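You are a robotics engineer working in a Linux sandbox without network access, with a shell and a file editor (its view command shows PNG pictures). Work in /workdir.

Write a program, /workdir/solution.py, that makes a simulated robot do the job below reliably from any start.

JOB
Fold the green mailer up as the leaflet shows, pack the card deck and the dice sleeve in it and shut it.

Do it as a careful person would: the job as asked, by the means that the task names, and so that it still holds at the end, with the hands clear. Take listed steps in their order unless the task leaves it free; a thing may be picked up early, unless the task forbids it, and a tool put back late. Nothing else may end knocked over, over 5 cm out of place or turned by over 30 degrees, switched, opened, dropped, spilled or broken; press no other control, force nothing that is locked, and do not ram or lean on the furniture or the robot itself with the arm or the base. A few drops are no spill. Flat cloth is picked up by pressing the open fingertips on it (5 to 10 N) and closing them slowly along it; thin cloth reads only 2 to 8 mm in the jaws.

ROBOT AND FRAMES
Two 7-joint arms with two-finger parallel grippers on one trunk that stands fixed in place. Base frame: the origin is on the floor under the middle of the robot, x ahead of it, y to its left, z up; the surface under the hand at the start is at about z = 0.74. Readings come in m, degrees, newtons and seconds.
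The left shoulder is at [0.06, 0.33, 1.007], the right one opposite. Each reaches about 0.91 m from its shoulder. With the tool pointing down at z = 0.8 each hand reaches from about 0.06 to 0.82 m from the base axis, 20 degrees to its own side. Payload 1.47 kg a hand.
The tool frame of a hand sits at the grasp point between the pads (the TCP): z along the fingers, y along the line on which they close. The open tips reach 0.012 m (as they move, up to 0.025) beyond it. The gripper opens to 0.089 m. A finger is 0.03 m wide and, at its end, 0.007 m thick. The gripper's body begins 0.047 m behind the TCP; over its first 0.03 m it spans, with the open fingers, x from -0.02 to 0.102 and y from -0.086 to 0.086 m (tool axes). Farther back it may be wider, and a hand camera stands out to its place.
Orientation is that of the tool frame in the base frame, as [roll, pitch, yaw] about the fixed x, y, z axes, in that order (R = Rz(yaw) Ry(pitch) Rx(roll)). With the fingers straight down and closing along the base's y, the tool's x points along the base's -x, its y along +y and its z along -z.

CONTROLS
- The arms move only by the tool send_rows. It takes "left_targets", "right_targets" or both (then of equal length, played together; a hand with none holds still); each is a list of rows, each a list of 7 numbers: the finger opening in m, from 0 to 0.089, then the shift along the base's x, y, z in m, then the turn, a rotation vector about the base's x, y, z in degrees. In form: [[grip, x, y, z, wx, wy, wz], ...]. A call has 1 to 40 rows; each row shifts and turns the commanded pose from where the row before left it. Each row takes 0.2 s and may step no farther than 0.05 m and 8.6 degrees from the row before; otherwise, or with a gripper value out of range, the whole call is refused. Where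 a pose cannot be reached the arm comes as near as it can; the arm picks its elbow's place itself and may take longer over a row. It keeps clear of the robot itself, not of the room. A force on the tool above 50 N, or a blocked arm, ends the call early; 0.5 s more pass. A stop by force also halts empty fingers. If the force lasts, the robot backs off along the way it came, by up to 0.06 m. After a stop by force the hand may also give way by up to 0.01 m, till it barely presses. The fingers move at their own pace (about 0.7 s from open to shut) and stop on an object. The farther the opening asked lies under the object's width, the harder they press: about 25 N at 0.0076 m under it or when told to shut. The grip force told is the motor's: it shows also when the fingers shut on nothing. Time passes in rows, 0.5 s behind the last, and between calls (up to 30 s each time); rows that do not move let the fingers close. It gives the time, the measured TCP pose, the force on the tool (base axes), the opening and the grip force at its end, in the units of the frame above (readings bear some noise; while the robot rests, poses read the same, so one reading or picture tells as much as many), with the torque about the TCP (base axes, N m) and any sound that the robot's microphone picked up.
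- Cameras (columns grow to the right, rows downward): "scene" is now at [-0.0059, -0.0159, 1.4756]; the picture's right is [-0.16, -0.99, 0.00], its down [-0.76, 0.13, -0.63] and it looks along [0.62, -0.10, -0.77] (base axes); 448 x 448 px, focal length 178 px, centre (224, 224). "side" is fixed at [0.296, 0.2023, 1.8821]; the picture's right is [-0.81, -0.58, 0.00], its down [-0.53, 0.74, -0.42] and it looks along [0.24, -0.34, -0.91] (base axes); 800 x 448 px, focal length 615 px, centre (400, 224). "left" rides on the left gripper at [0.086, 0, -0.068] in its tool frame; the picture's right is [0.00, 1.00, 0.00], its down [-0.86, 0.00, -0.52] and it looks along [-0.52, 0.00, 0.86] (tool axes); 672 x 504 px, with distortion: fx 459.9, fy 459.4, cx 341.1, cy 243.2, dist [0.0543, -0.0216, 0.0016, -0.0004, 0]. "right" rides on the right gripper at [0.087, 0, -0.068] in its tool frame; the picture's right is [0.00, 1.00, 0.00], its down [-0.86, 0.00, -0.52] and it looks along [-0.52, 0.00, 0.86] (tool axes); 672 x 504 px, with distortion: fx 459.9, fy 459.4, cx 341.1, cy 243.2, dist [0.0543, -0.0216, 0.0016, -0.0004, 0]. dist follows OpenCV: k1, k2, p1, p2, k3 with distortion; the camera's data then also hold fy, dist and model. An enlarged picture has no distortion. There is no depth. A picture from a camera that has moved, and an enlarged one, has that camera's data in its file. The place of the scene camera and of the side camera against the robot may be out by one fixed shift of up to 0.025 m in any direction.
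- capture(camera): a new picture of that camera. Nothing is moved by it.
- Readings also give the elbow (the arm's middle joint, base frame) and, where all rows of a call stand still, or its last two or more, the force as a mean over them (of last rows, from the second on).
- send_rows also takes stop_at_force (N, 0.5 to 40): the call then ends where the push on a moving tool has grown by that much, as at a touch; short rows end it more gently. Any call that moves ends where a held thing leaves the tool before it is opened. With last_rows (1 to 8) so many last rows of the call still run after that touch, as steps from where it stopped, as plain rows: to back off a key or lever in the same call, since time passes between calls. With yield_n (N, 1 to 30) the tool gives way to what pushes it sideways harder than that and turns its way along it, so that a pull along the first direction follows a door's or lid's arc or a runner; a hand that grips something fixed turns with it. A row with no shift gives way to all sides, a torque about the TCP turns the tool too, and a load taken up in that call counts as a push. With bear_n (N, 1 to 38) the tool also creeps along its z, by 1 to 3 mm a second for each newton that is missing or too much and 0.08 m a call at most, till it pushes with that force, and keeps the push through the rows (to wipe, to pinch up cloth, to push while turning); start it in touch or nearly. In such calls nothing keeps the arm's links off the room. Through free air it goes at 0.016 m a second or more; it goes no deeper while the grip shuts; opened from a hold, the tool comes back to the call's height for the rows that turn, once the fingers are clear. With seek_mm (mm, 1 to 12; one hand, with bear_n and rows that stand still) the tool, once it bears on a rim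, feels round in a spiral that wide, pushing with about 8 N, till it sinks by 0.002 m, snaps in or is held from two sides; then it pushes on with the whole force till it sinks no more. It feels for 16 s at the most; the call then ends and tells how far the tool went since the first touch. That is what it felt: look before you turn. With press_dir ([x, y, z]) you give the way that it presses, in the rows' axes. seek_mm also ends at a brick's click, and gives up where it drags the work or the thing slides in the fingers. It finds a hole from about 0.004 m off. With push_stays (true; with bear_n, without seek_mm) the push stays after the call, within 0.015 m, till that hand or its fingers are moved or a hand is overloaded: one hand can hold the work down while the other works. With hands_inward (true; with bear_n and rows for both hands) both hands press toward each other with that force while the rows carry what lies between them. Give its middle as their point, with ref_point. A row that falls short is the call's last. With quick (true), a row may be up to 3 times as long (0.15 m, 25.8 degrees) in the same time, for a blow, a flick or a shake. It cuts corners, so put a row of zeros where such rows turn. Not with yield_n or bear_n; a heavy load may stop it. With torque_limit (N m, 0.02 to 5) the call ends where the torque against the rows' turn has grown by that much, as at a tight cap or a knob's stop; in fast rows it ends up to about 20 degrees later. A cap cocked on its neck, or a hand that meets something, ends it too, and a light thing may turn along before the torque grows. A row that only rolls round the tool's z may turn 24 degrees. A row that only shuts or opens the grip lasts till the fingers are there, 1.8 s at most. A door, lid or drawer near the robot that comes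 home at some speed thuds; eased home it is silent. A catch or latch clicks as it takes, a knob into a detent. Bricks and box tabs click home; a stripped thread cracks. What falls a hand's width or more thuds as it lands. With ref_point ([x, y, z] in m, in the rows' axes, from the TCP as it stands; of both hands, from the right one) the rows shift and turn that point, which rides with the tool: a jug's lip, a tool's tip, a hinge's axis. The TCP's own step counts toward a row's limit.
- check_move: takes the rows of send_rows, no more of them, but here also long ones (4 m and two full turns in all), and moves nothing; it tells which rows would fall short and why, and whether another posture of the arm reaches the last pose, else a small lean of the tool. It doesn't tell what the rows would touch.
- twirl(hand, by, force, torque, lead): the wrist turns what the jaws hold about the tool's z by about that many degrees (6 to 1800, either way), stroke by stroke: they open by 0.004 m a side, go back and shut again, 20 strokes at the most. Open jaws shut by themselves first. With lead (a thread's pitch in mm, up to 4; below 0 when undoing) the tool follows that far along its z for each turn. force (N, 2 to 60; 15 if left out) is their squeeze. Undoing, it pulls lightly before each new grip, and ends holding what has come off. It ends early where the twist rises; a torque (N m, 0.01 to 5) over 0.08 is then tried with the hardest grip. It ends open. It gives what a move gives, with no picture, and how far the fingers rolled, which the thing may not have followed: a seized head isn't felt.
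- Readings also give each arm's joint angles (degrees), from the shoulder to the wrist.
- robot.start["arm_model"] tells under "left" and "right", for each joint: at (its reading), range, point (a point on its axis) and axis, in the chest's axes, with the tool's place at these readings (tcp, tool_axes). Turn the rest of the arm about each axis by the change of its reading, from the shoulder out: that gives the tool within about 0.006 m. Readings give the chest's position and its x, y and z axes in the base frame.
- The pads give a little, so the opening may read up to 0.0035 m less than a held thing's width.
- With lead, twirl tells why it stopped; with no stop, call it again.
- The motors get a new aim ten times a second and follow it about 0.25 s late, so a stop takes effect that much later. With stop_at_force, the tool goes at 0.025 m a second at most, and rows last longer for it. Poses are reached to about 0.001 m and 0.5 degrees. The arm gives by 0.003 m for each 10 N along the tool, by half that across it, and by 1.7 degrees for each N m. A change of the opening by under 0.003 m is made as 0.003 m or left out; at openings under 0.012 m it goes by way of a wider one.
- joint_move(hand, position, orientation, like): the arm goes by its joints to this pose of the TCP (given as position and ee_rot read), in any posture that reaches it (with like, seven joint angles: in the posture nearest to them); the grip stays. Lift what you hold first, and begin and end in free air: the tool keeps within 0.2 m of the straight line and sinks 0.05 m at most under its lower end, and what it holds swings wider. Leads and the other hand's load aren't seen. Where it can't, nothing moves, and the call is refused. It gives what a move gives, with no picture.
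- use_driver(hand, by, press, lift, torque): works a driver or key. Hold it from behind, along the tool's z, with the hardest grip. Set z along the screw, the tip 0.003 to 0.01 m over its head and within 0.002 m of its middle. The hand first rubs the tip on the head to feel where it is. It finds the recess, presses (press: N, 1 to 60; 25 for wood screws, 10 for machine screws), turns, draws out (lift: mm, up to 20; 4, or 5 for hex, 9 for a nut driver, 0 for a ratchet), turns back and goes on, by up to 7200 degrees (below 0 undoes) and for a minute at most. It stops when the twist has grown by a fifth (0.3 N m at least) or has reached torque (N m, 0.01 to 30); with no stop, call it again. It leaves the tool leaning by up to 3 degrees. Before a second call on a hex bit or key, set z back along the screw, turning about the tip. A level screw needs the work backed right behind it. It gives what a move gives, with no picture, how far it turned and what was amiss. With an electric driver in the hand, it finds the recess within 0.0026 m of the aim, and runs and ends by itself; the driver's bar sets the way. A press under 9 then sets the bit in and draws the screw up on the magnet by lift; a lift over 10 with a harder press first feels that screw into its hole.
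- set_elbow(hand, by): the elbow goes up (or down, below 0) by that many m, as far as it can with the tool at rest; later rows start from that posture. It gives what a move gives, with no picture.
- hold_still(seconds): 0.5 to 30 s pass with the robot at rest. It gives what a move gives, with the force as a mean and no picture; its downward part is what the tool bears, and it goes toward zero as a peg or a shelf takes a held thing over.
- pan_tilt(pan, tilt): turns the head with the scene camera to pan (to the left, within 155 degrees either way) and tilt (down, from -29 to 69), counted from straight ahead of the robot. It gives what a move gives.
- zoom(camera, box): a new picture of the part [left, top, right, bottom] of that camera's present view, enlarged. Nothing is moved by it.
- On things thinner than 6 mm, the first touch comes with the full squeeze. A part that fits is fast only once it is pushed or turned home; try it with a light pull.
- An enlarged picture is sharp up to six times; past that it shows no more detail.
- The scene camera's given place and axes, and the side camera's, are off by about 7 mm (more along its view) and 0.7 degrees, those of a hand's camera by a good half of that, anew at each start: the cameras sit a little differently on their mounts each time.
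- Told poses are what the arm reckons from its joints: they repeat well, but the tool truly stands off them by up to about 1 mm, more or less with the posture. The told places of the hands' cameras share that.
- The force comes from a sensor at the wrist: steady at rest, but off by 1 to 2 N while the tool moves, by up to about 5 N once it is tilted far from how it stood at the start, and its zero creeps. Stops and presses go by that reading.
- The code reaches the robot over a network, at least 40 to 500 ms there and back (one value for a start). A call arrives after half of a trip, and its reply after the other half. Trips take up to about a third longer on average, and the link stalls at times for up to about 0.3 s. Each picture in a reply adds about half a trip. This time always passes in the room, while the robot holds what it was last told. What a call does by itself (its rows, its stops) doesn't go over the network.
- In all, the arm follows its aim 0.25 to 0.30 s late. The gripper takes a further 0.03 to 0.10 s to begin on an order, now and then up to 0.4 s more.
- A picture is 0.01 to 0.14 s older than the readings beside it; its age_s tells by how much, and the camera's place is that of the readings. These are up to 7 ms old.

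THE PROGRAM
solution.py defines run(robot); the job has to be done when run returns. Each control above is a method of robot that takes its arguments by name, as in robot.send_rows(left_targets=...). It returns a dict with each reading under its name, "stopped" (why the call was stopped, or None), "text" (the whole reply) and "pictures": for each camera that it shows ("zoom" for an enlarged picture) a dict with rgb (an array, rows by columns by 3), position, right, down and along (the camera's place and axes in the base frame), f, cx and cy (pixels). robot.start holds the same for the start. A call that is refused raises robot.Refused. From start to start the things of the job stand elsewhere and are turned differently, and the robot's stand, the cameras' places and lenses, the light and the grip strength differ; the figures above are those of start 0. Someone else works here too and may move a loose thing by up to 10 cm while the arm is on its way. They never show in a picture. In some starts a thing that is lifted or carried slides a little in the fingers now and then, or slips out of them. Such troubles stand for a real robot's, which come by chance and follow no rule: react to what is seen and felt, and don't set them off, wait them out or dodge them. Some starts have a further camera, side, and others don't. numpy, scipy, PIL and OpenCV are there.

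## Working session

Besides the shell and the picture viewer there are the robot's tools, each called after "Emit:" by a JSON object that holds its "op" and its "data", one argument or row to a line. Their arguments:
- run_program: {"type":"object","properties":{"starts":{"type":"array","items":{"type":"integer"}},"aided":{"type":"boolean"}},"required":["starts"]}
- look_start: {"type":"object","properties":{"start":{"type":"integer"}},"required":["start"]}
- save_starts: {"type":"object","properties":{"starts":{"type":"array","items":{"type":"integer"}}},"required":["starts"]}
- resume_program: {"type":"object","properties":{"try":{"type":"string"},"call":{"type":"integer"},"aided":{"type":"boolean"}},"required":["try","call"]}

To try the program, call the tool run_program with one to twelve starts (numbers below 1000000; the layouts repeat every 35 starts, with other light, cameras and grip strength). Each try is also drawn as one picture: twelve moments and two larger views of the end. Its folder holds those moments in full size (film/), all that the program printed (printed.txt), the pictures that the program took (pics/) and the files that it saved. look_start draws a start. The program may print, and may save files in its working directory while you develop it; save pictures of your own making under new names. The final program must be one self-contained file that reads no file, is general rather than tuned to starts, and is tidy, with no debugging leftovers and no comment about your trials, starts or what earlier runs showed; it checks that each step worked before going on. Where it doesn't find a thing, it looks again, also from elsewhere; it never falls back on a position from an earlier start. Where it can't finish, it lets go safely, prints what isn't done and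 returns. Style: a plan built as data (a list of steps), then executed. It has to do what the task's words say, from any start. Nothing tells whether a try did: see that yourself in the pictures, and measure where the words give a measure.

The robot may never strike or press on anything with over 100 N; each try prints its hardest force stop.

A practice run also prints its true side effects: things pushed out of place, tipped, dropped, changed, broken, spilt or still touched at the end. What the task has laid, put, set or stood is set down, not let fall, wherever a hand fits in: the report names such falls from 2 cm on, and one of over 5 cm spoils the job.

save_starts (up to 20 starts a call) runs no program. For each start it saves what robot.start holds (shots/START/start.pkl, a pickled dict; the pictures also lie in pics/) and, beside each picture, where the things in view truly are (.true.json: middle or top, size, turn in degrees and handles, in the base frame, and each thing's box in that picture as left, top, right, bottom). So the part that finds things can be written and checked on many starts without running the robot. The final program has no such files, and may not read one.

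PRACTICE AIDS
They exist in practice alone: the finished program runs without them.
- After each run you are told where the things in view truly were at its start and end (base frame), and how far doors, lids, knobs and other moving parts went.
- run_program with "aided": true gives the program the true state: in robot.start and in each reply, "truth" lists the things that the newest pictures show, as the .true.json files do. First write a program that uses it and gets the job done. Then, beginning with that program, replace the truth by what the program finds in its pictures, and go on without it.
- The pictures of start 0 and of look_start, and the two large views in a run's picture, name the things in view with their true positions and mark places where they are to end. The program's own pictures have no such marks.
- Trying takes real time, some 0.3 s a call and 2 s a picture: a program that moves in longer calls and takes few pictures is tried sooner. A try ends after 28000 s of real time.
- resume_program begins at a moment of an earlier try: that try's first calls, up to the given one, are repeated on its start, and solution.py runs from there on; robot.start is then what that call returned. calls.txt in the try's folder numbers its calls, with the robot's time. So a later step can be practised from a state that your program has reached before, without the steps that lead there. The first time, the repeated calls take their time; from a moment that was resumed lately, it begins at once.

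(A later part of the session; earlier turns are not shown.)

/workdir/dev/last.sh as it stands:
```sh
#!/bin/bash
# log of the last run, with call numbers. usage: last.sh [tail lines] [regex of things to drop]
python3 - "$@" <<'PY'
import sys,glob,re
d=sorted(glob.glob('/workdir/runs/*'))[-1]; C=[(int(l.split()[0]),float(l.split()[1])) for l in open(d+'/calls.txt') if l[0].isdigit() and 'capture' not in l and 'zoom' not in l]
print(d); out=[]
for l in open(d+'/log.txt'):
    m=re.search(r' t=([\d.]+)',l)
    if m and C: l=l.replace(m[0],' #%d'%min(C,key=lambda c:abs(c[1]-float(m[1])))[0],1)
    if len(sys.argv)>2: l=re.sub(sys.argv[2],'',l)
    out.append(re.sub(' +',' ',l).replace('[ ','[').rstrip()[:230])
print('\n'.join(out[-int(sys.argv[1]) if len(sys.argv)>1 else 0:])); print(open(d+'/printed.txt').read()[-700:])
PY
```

```bash
cd /workdir && cat dev/dry.py dev/grid.py dev/vis.py dev/sheet.py; ls runs | tail -5; ls runs/032_start17 runs/032_start17/film; tail -5 runs/032_start17/calls.txt; cat shots/17/pics/000_scene.true.json | head -c 5000
```

```text
"dry run of solution.py with kinematics + clearance. usage: dry.py [edge] [tags to draw,comma]"
import sys,pickle,numpy as np,os,cv2
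os.chdir('/tmp'); sys.path[:0]=['/workdir','/workdir/dev']
import solution as S, geo
from scipy.spatial import cKDTree
S.print=print
st=pickle.load(open('/workdir/shots/17/start.pkl','rb'))
EDGE=float(sys.argv[1]) if len(sys.argv)>1 else 330; S.EDGE=EDGE; DRAW=sys.argv[2].split(',') if len(sys.argv)>2 else []
class Fake:
    Refused=Exception
    def __init__(s):
        s.start=st; s.r=dict(st); s.k={h:S.Kin(st,h) for h in('left','right')}; s.q={h:np.radians(st[h+'_joint angles']) for h in s.k}; s.n=0; s.bad={}; s.T={}; s.ims=[]; s.tag=''; s.frames=[]
    def set(s,h,T,it):
        q,e,_=s.k[h].ik(T,s.q[h][None],it=it); q=q[0]; e=e[0]/1000; s.q[h]=q; s.r[h+'_position']=list(T[:3,3]/1000); s.r[h+'_ee_rot']=list(S.Rot.from_matrix(T[:3,:3]).as_euler('xyz',degrees=True)); s.T[h]=T
        Q=np.degrees(q); m=np.minimum(Q-np.degrees(s.k[h].lim[:,0]),np.degrees(s.k[h].lim[:,1])-Q)
        if e>2e-3: s.note(h[0]+':IKERR',-e*1000)
        if m.min()<5: s.note(f'{h[0]}:J{m.argmin()+1}lim',m.min())
        if Q[3]<35: s.note(h[0]+':J4straight',Q[3])
    def note(s,k,v): s.bad[k]=min(v,s.bad.get(k,1e9))
    def hook(s,b,tag):
        s.tag=tag; W={}
        for h in s.k:
            if h not in s.T or not np.allclose(s.T[h],b.cmd[h]): s.set(h,b.cmd[h],10)
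            s.r[h+'_opening']=max(b.grip[h],1.9)/1000
            p,lab=geo.samples(b.grip[h]); w=S.apply(b.cmd[h],p); W[h]=(w,lab)
            t=np.hypot(np.maximum(EDGE-w[:,0],0),np.maximum(w[:,2]-740,0)); t=np.where(t==0,-np.minimum(w[:,0]-EDGE,740-w[:,2]),t)
            if t.min()<4: s.note(f'{h[0]}:{lab[t.argmin()]}/table',t.min())
            t=np.where((w[:,2]<970)&(abs(w[:,1])<330),EDGE+455+(w[:,2]-740)*.3-w[:,0],1e3)
            if t.min()<10: s.note(f'{h[0]}:{lab[t.argmin()]}/leaflet',t.min())
            P=s.k[h].fk(s.q[h][None])[1][0]; arm=np.vstack([np.linspace(P[3],P[4],8),np.linspace(P[4],P[6],3)]); W[h+'a']=arm
            d=np.hypot(arm[:,0],arm[:,1]).min()-95
            if d<10: s.note(h[0]+':arm/trunk',d)
            if b.m is None or w[:,2].min()>1050: continue
            for n,(_,_,_,poly) in S.PANELS.items():
                q=S.apply(np.linalg.inv(b.m.T(n)),w); lo=np.min(poly,0)-6; hi=np.max(poly,0)+6; k=(abs(q[:,2])<6)&(q[:,0]>lo[0])&(q[:,0]<hi[0])&(q[:,1]>lo[1])&(q[:,1]<hi[1])
                if not k.any(): continue
                d=geo.polydist(q[k],poly)
                for part in set(lab[k][d<4]):
                    if part[:3]=='bak' and 'pad'+part[3] in lab[k][d<4]: continue
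                    s.note(f'{h[0]}:{part[:3]}/{n}',d[lab[k]==part].min())
        if np.linalg.norm((b.cmd['left']-b.cmd['right'])[:3,3])<450:
            d,i=cKDTree(W['left'][0][::3]).query(W['right'][0][::3],distance_upper_bound=30)
            if d.min()<25: s.note(f"hands:{W['left'][1][::3][i[d.argmin()]]}/{W['right'][1][::3][d.argmin()]}",d.min())
        d=np.linalg.norm(W['lefta'][:,None]-W['righta'],axis=-1).min()-110
        if d<15: s.note('arms',d)
        if tag in DRAW:
            it=[(S.apply(b.m.T(n),[(u,v,0) for u,v in P[3]]),(90,190,110)) for n,P in S.PANELS.items()]
            for h in s.k:
                for V in geo.parts(b.grip[h]).values():
                    V=S.apply(b.cmd[h],V); it+=[(V[list(f)],(230,150,150) if h=='left' else (150,150,230)) for f in geo.FACES]
            s.frames.append((it,b.m.pose[:3,3]+[0,0,70]))
    def flush(s):
        s.n+=1; pads=sorted({k[0]+':'+k.split('/')[1] for k in s.bad if ':pad/' in k})
        o=' '.join(f'{k}={v:.0f}' for k,v in s.bad.items() if ':pad/' not in k)
        if os.environ.get('J'): o+=' '+' '.join(h[0]+str(np.round(np.degrees(q)).astype(int).tolist()).replace(' ','') for h,q in s.q.items())
        if o or (pads and os.environ.get('PADS')): print(s.n,s.tag,o,'| pads',*pads)
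        if s.frames:
            F=s.frames; K=int(os.environ.get('K',1))
            for j in range(1,K+1):
                it,at=F[round(j/K*(len(F)-1))]; im=np.vstack([geo.draw(it,e,at,(380,300),0.9) for e in eval(os.environ.get('EYES','[(-1,-.5,.6),(-1,0,0)]'))]); cv2.putText(im,s.tag,(5,15),0,.5,(0,0,0)); s.ims.append(im)
        s.bad={}; s.frames=[]; return dict(s.r)
    def joint_move(s,hand,position,orientation,like=None):
        if like is not None: s.q[hand]=np.radians(like)
        T=np.eye(4); T[:3,3]=np.array(position)*1000; T[:3,:3]=S.Rot.from_euler('xyz',orientation,degrees=True).as_matrix(); s.tag='jm'
        s.set(hand,T,60); return s.flush()
    def send_rows(s,**k): return s.flush()
    def __getattr__(s,n): return lambda **k: dict(s.r)
F=Fake(); S.run(F)
if F.ims:
    I=F.ims+[F.ims[0]*0]*(-len(F.ims)%4 if len(F.ims)>4 else 0); cv2.imwrite('/tmp/m.png',np.vstack([np.hstack(I[i:i+4]) for i in range(0,len(I),4)])[...,::-1])
import sys,os,pickle,time; os.chdir('/tmp'); sys.path[:0]=['/workdir']
from solution import *
from builtins import print
K={h:Kin(START17,h) for h in(L,R)}
def grid(paths,xs=(480,560),ys=(-100,0,100),yaws=range(-165,-10,15)):
    "paths: {hand:[poses in box frame]}"
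    print('  x    y  '+' '.join(f'{a:7d}' for a in yaws))
    for x in xs:
        for y in ys:
            print(f'{x} {y:4d}  '+' '.join('/'.join(f'{max(-9,min(40,K[h].best([flat(x,y,a)@T for T in p])[1])):.0f}' for h,p in paths).rjust(7) for a in yaws))
import numpy as np, json, cv2
from PIL import Image
def load(path):
    c=json.load(open(path[:-4]+'.json')); c['rgb']=np.array(Image.open(path).convert('RGB')); return c
def project(c,P):
    d=np.asarray(P,float)-np.array(c['position'])
    z=d@np.array(c['along']); x=d@np.array(c['right'])/z; y=d@np.array(c['down'])/z
    if c.get('dist') is not None:
        k1,k2,p1,p2,k3=c['dist']; r2=x*x+y*y; k=1+k1*r2+k2*r2*r2+k3*r2**3
        x,y=x*k+2*p1*x*y+p2*(r2+2*x*x),y*k+p1*(r2+2*y*y)+2*p2*x*y
    return np.stack([c['cx']+c['f']*x,c['cy']+c.get('fy',c['f'])*y],-1)
def rect(c,o,u,v,ur,vr,res):
    U,V=np.meshgrid(np.arange(ur[0],ur[1],res),np.arange(vr[1],vr[0],-res))
    P=np.array(o)+U[...,None]*np.array(u)+V[...,None]*np.array(v)
    q=project(c,P).astype(np.float32)
    return cv2.remap(c['rgb'],q[...,0]-0.5,q[...,1]-0.5,cv2.INTER_CUBIC)
def ray(c,px):
    px=np.atleast_2d(np.array(px,float)); K=np.array([[c['f'],0,c['cx']],[0,c.get('fy',c['f']),c['cy']],[0,0,1]])
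    n=cv2.undistortPoints(px[:,None],K,np.array(c.get('dist') or [0]*5,float))[:,0]
    return n[:,:1]*np.array(c['right'])+n[:,1:]*np.array(c['down'])+np.array(c['along'])
def onz(c,px,z):
    d=ray(c,px); p=np.array(c['position']); return p+d*((z-p[2])/d[:,2:])
"contact sheet of the last run's own pictures: sheet.py [glob] [cols] [cell]"
import sys,glob,cv2,numpy as np
d=sorted(glob.glob('/workdir/runs/*'))[-1]; pat=sys.argv[1] if len(sys.argv)>1 else '*zoom'; C=int(sys.argv[2]) if len(sys.argv)>2 else 3; S=int(sys.argv[3]) if len(sys.argv)>3 else 420
fs=sorted(f for p in pat.split(',') for f in glob.glob(f'{d}/pics/{p}.png')); ims=[]
for f in fs:
    i=cv2.imread(f); k=S/max(i.shape[:2]); i=cv2.resize(i,None,fx=k,fy=k,interpolation=cv2.INTER_AREA); i=(255*(i/255)**.7).astype(np.uint8); cv2.putText(i,f.split('/')[-1][:-4],(4,14),0,.5,(0,255,255)); ims.append(i)
H=max(i.shape[0] for i in ims); ims=[np.pad(i,((0,H-i.shape[0]),(0,S-i.shape[1]),(0,0))) for i in ims]; C=min(C,len(ims)); ims+=[ims[0]*0]*(-len(ims)%C)
cv2.imwrite('/tmp/s.png',np.vstack([np.hstack(ims[i:i+C]) for i in range(0,len(ims),C)])); print(len(fs))
028_start17
029_start17
030_start17
031_start17
032_start17
runs/032_start17:
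calls.txt
film
film.png
log.txt
pics
printed.txt
solution.py

runs/032_start17/film:
00_334s.png
01_346s.png
02_346s.png
03_368s.png
04_369s.png
05_389s.png
06_389s.png
07_410s.png
08_432s.png
09_440s.png
10_440s.png
11_440s.png
227 434.6 s send_rows
228 435.8 s send_rows
229 438.4 s send_rows
230 439.6 s send_rows
231 440.0 s capture
{"time_s": 0.0, "things": [{"name": "green mailer", "centre": [0.474, -0.071, 0.741], "size": [0.181, 0.107, 0.002], "yaw": -90.0, "tilt": 0, "foot_top_z": [0.74, 0.742], "box": [222, 236, 271, 260]}, {"name": "card deck", "centre": [0.562, 0.214, 0.749], "size": [0.059, 0.091, 0.019], "yaw": 42.0, "tilt": 0, "foot_top_z": [0.74, 0.759], "box": [160, 217, 187, 240]}, {"name": "green mailer inside", "top": [0.478, -0.071, 0.742], "size": [0.142, 0.081], "yaw": -90.0}, {"name": "dice sleeve", "centre": [0.578, -0.377, 0.751], "size": [0.104, 0.026, 0.022], "yaw": 0.0, "tilt": 0, "foot_top_z": [0.74, 0.762], "box": [312, 213, 326, 236]}, {"name": "green mailer left inner wall", "centre": [0.475, 0.117, 0.741], "handles": [[0.475, 0.14, 0.741]], "moves": "turns", "axis": [1.0, -0.01, 0.0], "pivot": [0.475, 0.087, 0.741], "now": 0.0, "shut_open": [90.0, 0.0], "box": [187, 236, 205, 259]}, {"name": "green mailer left wall top", "centre": [0.475, 0.084, 0.741], "moves": "turns", "axis": [1.0, -0.01, 0.0], "pivot": [0.475, 0.082, 0.741], "now": 0.0, "shut_open": [90.0, 0.0]}, {"name": "green mailer left outer wall", "centre": [0.475, 0.051, 0.741], "moves": "turns", "axis": [1.0, -0.01, 0.0], "pivot": [0.474, 0.02, 0.741], "now": -0.0, "shut_open": [90.0, 0.0], "box": [205, 236, 222, 260]}, {"name": "green mailer left front ear", "centre": [0.392, 0.041, 0.741], "handles": [[0.396, 0.059, 0.741]], "moves": "turns", "axis": [1.0, -0.01, 0.0], "pivot":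 [0.389, 0.018, 0.741], "now": -0.0, "shut_open": [90.0, 0.0], "box": [209, 260, 223, 274]}, {"name": "green mailer left back ear", "centre": [0.557, 0.041, 0.741], "handles": [[0.554, 0.059, 0.741]], "moves": "turns", "axis": [1.0, -0.01, 0.0], "pivot": [0.559, 0.017, 0.741], "now": 0.0, "shut_open": [90.0, 0.0], "box": [210, 224, 223, 236]}, {"name": "green mailer right front ear", "centre": [0.391, -0.182, 0.741], "handles": [[0.394, -0.2, 0.741]], "moves": "turns", "axis": [-1.0, 0.01, 0.0], "pivot": [0.388, -0.159, 0.741], "now": -0.0, "shut_open": [90.0, 0.0], "box": [271, 259, 286, 274]}, {"name": "green mailer right wall top", "centre": [0.473, -0.226, 0.741], "moves": "turns", "axis": [-1.0, 0.01, 0.0], "pivot": [0.473, -0.224, 0.741], "now": 0.0, "shut_open": [90.0, 0.0]}, {"name": "green mailer right outer wall", "centre": [0.473, -0.193, 0.741], "moves": "turns", "axis": [-1.0, 0.01, 0.0], "pivot": [0.473, -0.162, 0.741], "now": -0.0, "shut_open": [90.0, 0.0], "box": [268, 235, 288, 259]}, {"name": "green mailer right inner wall", "centre": [0.473, -0.259, 0.741], "handles": [[0.473, -0.282, 0.741]], "moves": "turns", "axis": [-1.0, 0.01, 0.0], "pivot": [0.473, -0.229, 0.741], "now": 0.0, "shut_open": [90.0, 0.0], "box": [285, 236, 306, 259]}, {"name": "green mailer front wall", "centre": [0.39, -0.071, 0.741], "moves": "turns", "axis": [0.01, 1.0, 0.0], "pivot": [0.42, -0.071, 0.741], "now": 0.0, "shut_open": [90.0, 0.0], "box": [223, 259, 273, 275]}, {"name": "green mailer right back ear", "centre": [0.556, -0.183, 0.741], "handles": [[0.552, -0.201, 0.741]], "moves": "turns", "axis": [-1.0, 0.01, 0.0], "pivot": [0.558, -0.16, 0.741], "now": 0.0, "shut_open": [90.0, 0.0], "box": [265, 224, 279, 235]}, {"name": "green mailer left lid wing", "centre": [0.643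, 0.034, 0.741], "handles": [[0.654, 0.057, 0.741]], "moves": "turns", "axis": [1.0, -0.01, 0.0], "pivot": [0.641, 0.011, 0.741], "now": 0.0, "shut_open": [90.0, 0.0], "box": [211, 206, 224, 223]}]}
```

View /workdir/start0/pics/000_side.png

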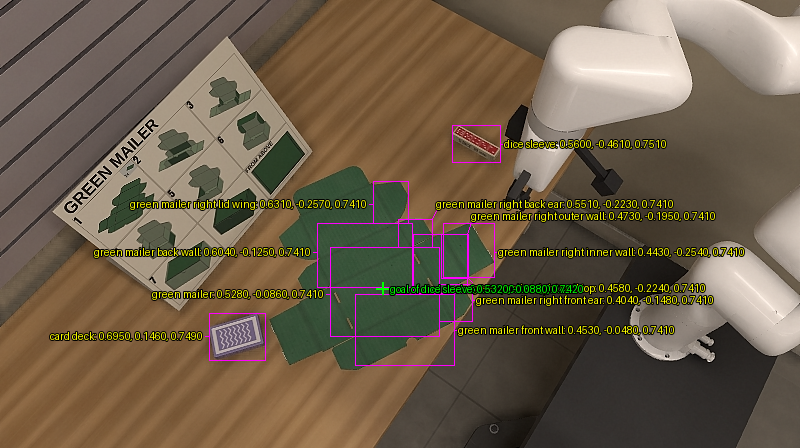

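View /workdir/runs/032_start17/film.png

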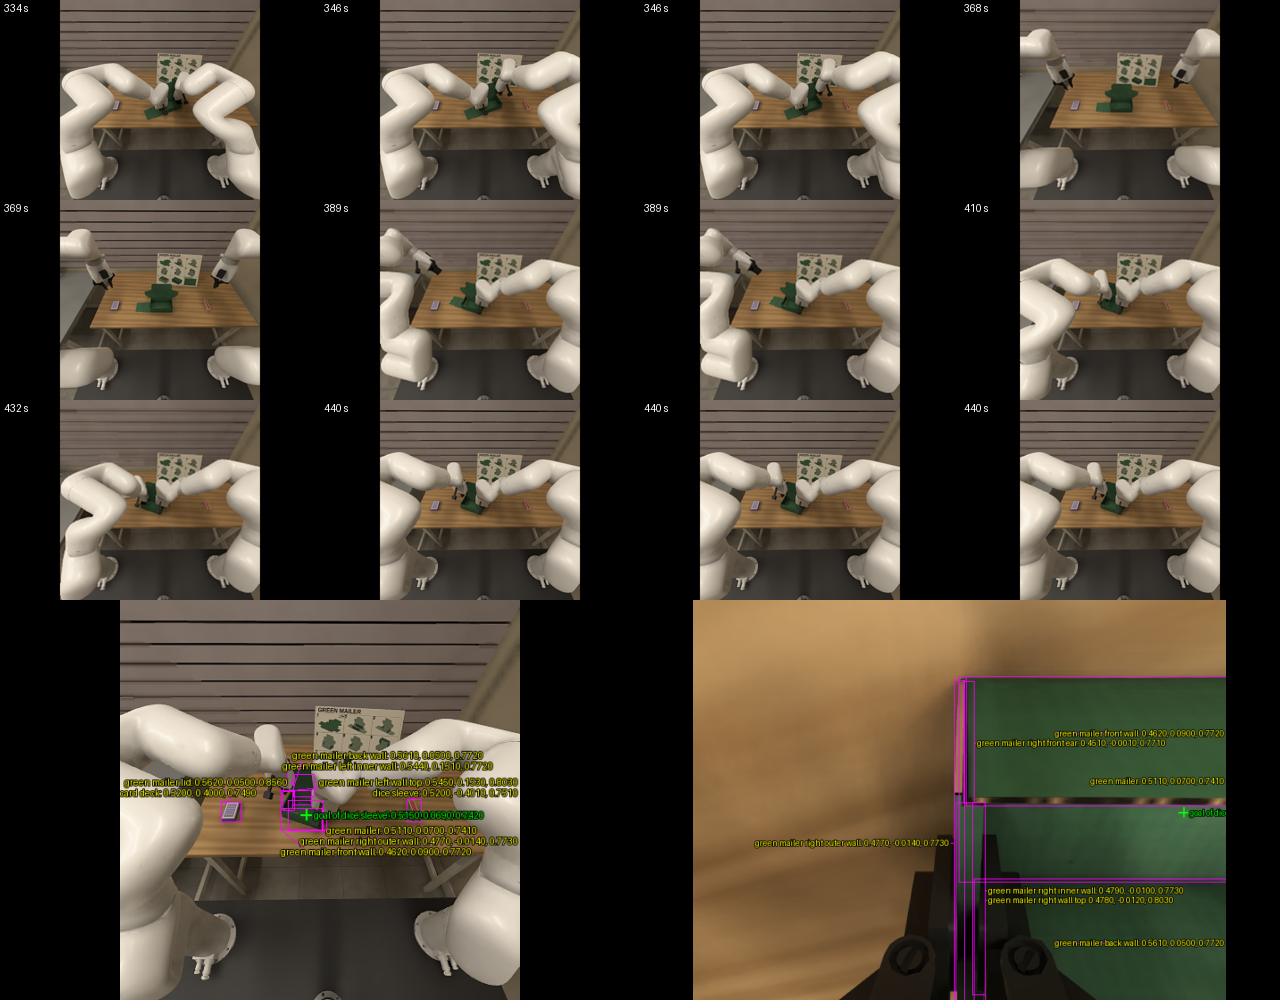

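```bash
cd /workdir && cat dev/geo.py; dev/last.sh 30; ls /workdir /workdir/runs/00*/pics | head -80
```

```text
import numpy as np, math, cv2
def tipz(g): return 55*math.sqrt(1-((g/2-9)/55)**2)-30.6
def boxv(x,y,z): return np.array([[a,b,c] for a in x for b in y for c in z],float)
def link(p,q,w,x):
    p=np.array(p,float);q=np.array(q,float);d=(q-p)/np.linalg.norm(q-p);n=np.array([-d[1],d[0]])
    return np.array([[a,*(e+n*b)] for a in(-x,x) for b in(-w,w) for e in(p-d*w*.7,q+d*w*.7)])
def parts(g):
    g=max(g,1.5); zt=tipz(g); P={}; h=g/2
    phi=math.atan2(zt-60.4+91,h+26-35); el=np.array([35,-91])+50*np.array([math.cos(phi-0.47),math.sin(phi-0.47)])
    for s in(-1,1):
        m=np.array([1,s,1]); n='+' if s>0 else '-'
        P['pad'+n]=boxv((-15.5,15.5),(h,h+6.5),(zt-40,zt))*m
        P['bak'+n]=boxv((-10,10),(h+6.5,h+12.5),(zt-42,zt-8))*m
        P['knu'+n]=link((h+11,zt-45),(h+26,zt-60),7,15)*m
        P['ink'+n]=link((h+11,zt-45),(20,-76),6,15)*m
        P['out'+n]=link((h+26,zt-60),el,6,7)*m
        P['ouu'+n]=link((35,-91),el,6,7)*m
    b=boxv((-1,1),(-1,1),(-125,-47)); b[:,0]*=np.where(b[:,2]>-60,20,36); b[:,1]*=50; P['body']=b
    P['wri']=boxv((-36,36),(-36,36),(-290,-125)); P['cam']=boxv((78,104),(-14,14),(-94,-66)); P['sbx']=boxv((-55,-31),(-17,17),(-118,-78))
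    P['stk']=np.array([[x+a,b,z+a] for x,z in((36,-120),(85,-85)) for a in(-4,4) for b in(-4,4)],float)
    return P
_c={}
def samples(g):
    g=round(g)
    if g not in _c:
        pts=[];lab=[]
        for n,V in parts(g).items():
            V=V.reshape(2,2,2,3); k=[max(2,int(np.linalg.norm(d)/(3 if n[:3] in('pad','bak') else 5 if n[:3]!='wri' else 10))+1) for d in(V[1,0,0]-V[0,0,0],V[0,1,0]-V[0,0,0],V[0,0,1]-V[0,0,0])]
            A,B,C=np.meshgrid(*[np.linspace(0,1,i) for i in k],indexing='ij'); on=(A%1==0)|(B%1==0)|(C%1==0); A,B,C=A[on],B[on],C[on]
            p=sum(((A if i else 1-A)*(B if j else 1-B)*(C if l else 1-C))[:,None]*V[i,j,l] for i in(0,1) for j in(0,1) for l in(0,1))
            pts.append(p);lab+=[n]*len(p)
        _c[g]=(np.vstack(pts),np.array(lab))
    return _c[g]
def polydist(P,poly):
    poly=np.array(poly,float); a=poly; b=np.roll(poly,-1,0); e=b-a; q=P[:,None,:2]-a
    t=np.clip((q*e).sum(-1)/((e*e).sum(-1)+1e-9),0,1); d=np.linalg.norm(q-t[...,None]*e,axis=-1).min(1)
    cr=((a[:,1]>P[:,None,1])!=(b[:,1]>P[:,None,1]))&(P[:,None,0]<a[:,0]+e[:,0]*(P[:,None,1]-a[:,1])/np.where(e[:,1]==0,1e-9,e[:,1]))
    d[cr.sum(1)%2==1]=0; return np.hypot(d,P[:,2])-0.75
def draw(items,eye,at,size=(500,420),f=1.25):
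    "items: (points Nx3, colour, convex?) orthographic painter"
    w=np.array(eye,float);w/=np.linalg.norm(w);r=np.cross([0,0,1] if abs(w[2])<.99 else [0,1,0],w);r/=np.linalg.norm(r);u=np.cross(w,r)
    W,H=size; img=np.full((H,W,3),235,np.uint8); zb=np.full((H,W),-1e9); Y,X=np.mgrid[:H,:W]
    for V,col in items:
        q=np.stack([(V-at)@r*f+W/2,H/2-(V-at)@u*f,(V-at)@w],1); n=np.zeros(3)
        for i in range(len(q)): n+=np.cross(q[i]-q[0],q[(i+1)%len(q)]-q[0])
        m=np.zeros((H,W),np.uint8); pl=[np.round(q[:,:2]*16).astype(np.int32)]; cv2.fillPoly(m,pl,1,shift=4); cv2.polylines(m,pl,True,2,shift=4); y,x=np.nonzero(m)
        z=np.clip(q[0,2]-(n[0]*(x-q[0,0])+n[1]*(y-q[0,1]))/n[2],q[:,2].min(),q[:,2].max()) if abs(n[2])>1e-6 else np.full(len(x),q[:,2].mean())
        ok=z>zb[y,x]; y,x=y[ok],x[ok]; zb[y,x]=z[ok]; sh=.6+.4*abs(n[2])/(np.linalg.norm(n*[1,1,1/f])*f+1e-9); img[y,x]=np.where((m[y,x]==2)[:,None],np.array(col)*.35,np.array(col)*min(sh,1))
    return img
FACES=[(0,1,3,2),(4,5,7,6),(0,1,5,4),(2,3,7,6),(0,2,6,4),(1,3,7,5)]
/workdir/runs/032_start17
 truth [512. -69.] -67.0 front=91 back=91 lid=-1 fearl=90 bearl=90 wingl=1 fearr=90 bearr=90 outerr=90 topr=91 innerr=89 wingr=-1
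 jm right [-0. -17. 0. 120. 0. 77. 45.] margin 61
carry #188 |l e=[0 -1 0] F=[-1.4 -4. 12.3] g=1.9 [34,22,-4,127,-6,25,-146] box=507,0,741 y-91 t0 fearl=91 bearl=91 front=91 back=91 innerr=89 fearr=90 topr=91 outerr=90
 jm left [0. -17. 0. 120. -0. 77. 45.] margin 61
 truth [506. 0.] -91.0 front=91 back=91 lid=-1 fearl=90 bearl=85 wingl=1 fearr=90 bearr=90 outerr=90 topr=91 innerr=89 wingr=-1
 jm right [30. -1. 0. 106. -4. 68. -147.] margin 28
side #199 |r e=[0 0 0] F=[0.3 0. -0.1] g=6.8 [29,18,0,127,-8,29,-143] box=507,1,741 y-91 t0 topr=91 innerr=89 outerr=90 fearr=90 front=91 back=91 fearl=90 bearl=85
carry #202 |r e=[0 0 0] F=[0.2 0.4 0.6] g=6.5 [41,22,-1,119,-11,35,-110] box=511,71,741 y-112 t0 topr=91 innerr=89 outerr=90 fearr=90 front=91 back=91 fearl=90 bearl=85
 jm left [14. 33. -45. 74. 58. 111. 136.] margin 18
roll #205 |r e=[0 0 0] F=[0.1 0.4 -0.2] g=6.5 [37,18,1,128,-7,23,-114] box=510,70,754 y-112 t8 topr=91 innerr=89 outerr=90 fearr=90 front=91 back=91
scoop #206 |l e=[-1 0 0] F=[-1. -0.4 -0.7] g=0.0 [18,48,-36,96,67,84,114] box=510,70,754 y-112 t8 topr=91 innerr=89 outerr=90 fearr=90 front=91 back=91 bearl=85
unroll #208 |r e=[1 0 0] F=[0.9 0.5 0. ] g=6.5 [40,22,-1,119,-12,36,-110] box=511,70,742 y-112 t1 topr=91 innerr=89 outerr=90 innerl=8 fearr=90 topl=8 outerl=16 front=91 back=91 bearl=85
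up #209 |l e=[-1 0 1] F=[-1.5 -0.3 -0.5] g=0.0 [40,28,-40,114,61,68,125] box=510,70,741 y-112 t0 topr=91 innerl=3 innerr=89 outerr=90 topl=3 fearr=90 outerl=87 fearl=90 bearl=89 front=91
r80 #210 |l e=[-1 1 4] F=[-2.9 -1. 5.1] g=0.0 [62,22,-47,122,42,42,145] box=510,68,741 y-112 t0 topr=91 topl=71 innerr=89 outerr=90 innerl=6 fearr=90 outerl=90 fearl=90 bearl=90 front=91
press #211 |l e=[0 1 2] F=[-0.3 -0.3 3.6] g=0.0 [63,23,-46,123,43,41,146] box=510,70,741 y-112 t0 topr=91 topl=103 innerr=89 outerr=90 innerl=11 fearr=90 outerl=90 fearl=90 bearl=90
slide #212 |l e=[0 0 1] F=[0.1 -0.1 0.8] g=0.0 [77,24,-54,124,32,37,160] box=510,70,741 y-112 t0 topr=91 innerr=89 outerr=90 innerl=5 fearr=90 topl=84 outerl=89 fearl=90 bearl=90
spread #213 |l e=[0 0 1] F=[-0.1 -0.3 0.7] g=46.7 [74,24,-54,124,32,37,157] box=511,70,741 y-112 t0 topr=91 innerr=89 outerr=90 innerl=6 topl=86 fearr=90 outerl=87 fearl=90 bearl=89
a48 #214 |l e=[0 1 1] F=[0. 0. 0.9] g=46.7 [69,25,-49,124,38,37,151] box=511,70,741 y-112 t0 topr=91 topl=97 innerr=89 innerl=7 outerr=90 fearr=90 outerl=90 fearl=90 bearl=90 front=91
a52 #215 |l e=[1 0 1] F=[0.7 0.2 1.1] g=42.2 [67,26,-47,124,41,36,150] box=510,70,741 y-112 t0 topr=91 topl=100 innerl=21 innerr=89 outerr=90 outerl=89 fearr=90 fearl=90 bearl=89 front=91
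a61 #216 |l e=[0 0 1] F=[0.4 0.1 1.7] g=31.9 [68,28,-47,124,41,34,150] box=511,70,741 y-112 t0 topr=91 topl=100 innerl=41 innerr=89 outerl=89 outerr=90 fearl=90 fearr=90 bearl=90 front=91
a70 #217 |l e=[0 0 1] F=[0.4 -0.4 1.6] g=22.4 [69,29,-48,124,40,33,151] box=511,70,741 y-112 t0 topr=91 topl=100 innerl=56 outerl=89 innerr=89 outerr=90 fearl=90 bearl=90 fearr=90 front=91
lift #218 |l e=[-1 0 0] F=[-1.8 -0.2 -2. ] g=11.8 [69,28,-49,124,38,34,152] box=511,71,746 y-112 t2 topr=91 topl=80 innerl=93 outerl=89 innerr=89 outerr=90 fearl=90 bearl=90 fearr=90 front=91
sq0 #219 |l e=[-1 1 -1] F=[-2.3 -0.3 -4. ] g=6.8 [70,28,-50,124,37,34,152] box=512,71,747 y-112 t2 topr=91 topl=74 innerl=106 outerl=90 innerr=89 outerr=90 fearl=90 bearl=90 fearr=90 front=91
dn #220 |l e=[0 2 4] F=[-1.6 -2.2 7.9] g=6.5 [67,29,-47,124,40,33,150] box=511,69,741 y-112 t0 topr=91 topl=76 innerl=105 outerl=90 innerr=90 outerr=90 fearl=90 bearl=90 fearr=90 front=91
dn #221 |l e=[-1 2 13] F=[-0.4 -10. 25.6] g=6.5 [67,29,-47,124,40,33,149] box=512,69,741 y-112 t0 topr=91 topl=89 innerl=91 outerl=90 innerr=90 outerr=90 fearl=90 bearl=90 fearr=90 front=91 heard: click, click
dn #222 |l e=[-1 5 16] F=[-0.5 -8.3 29.2] g=6.8 [66,30,-45,124,42,31,148] box=513,69,742 y-113 t0 topr=91 innerl=90 outerl=90 topl=90 innerr=90 outerr=90 fearl=90 bearl=90 fearr=90 front=91
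dn #223 |l e=[-1 6 17] F=[-0.5 -6.7 29.1] g=6.5 [65,31,-44,124,43,31,148] box=513,69,742 y-113 t0 topr=91 innerl=88 outerl=90 topl=92 innerr=90 outerr=90 fearl=90 bearl=90 fearr=90 front=91
open #225 |l e=[0 0 0] F=[0.1 -0.8 0.6] g=19.8 [65,31,-44,124,43,31,148] box=511,70,741 y-112 t0 topr=91 innerl=88 outerl=90 topl=92 innerr=90 outerr=90 bearl=90 fearl=90 fearr=90 back=90
seat #229 |l e=[0 2 10] F=[1.5 -6.9 20.2] g=0.0 [72,24,-52,124,33,37,155] box=512,70,741 y-112 t0 topr=91 topl=96 innerr=90 outerr=90 fearr=90 innerl=84 outerl=90 fearl=90 bearl=90
 truth [511. 70.] -112.0 front=91 back=90 lid=-1 fearl=90 bearl=85 outerl=90 topl=97 innerl=84 wingl=1 fearr=90 bearr=90 outerr=90 topr=91 innerr=90 wingr=-1

/workdir:
dev
pics
runs
shots
solution.py
start0

/workdir/runs/002_start0/pics:
000_left.json
000_left.png
000_right.json
000_right.png
000_scene.json
000_scene.png
000_side.json
000_side.png
001_zoom.json
001_zoom.png
002_zoom.json
002_zoom.png
003_zoom.json
003_zoom.png

/workdir/runs/003_start14/pics:
000_left.json
000_left.png
000_right.json
000_right.png
000_scene.json
000_scene.png
000_side.json
000_side.png
003_scene.json
003_scene.png
004_zoom.json
004_zoom.png
006_right.json
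006_right.png
007_zoom.json
007_zoom.png
008_zoom.json
008_zoom.png
009_zoom.json
009_zoom.png
010_zoom.json
010_zoom.png
011_zoom.json
011_zoom.png
012_zoom.json
012_zoom.png
013_zoom.json
013_zoom.png
014_zoom.json
014_zoom.png
015_zoom.json
015_zoom.png

/workdir/runs/004_start17/pics:
000_left.json
000_left.png
000_right.json
000_right.png
000_scene.json
000_scene.png
000_side.json
000_side.png
004_right.json
004_right.png
007_right.json
007_right.png
009_right.json
009_right.png
012_right.json
012_right.png
014_right.json
014_right.png
020_left.json
020_left.png
```

```bash
cd /workdir && python3 -c "
import cv2,glob,numpy as np
fs=sorted(glob.glob('runs/002_start0/pics/*zoom.png'))+sorted(glob.glob('runs/003_start14/pics/*zoom.png'))[:9]
ims=[cv2.resize(cv2.imread(f),(300,300)) for f in fs]
for i,f in zip(ims,fs): cv2.putText(i,f[5:8]+f[-13:-9],(4,14),0,.5,(0,255,255))
cv2.imwrite('/tmp/s.png',np.vstack([np.hstack(ims[i:i+4]) for i in range(0,12,4)]))"
```

```text
(no output)
```

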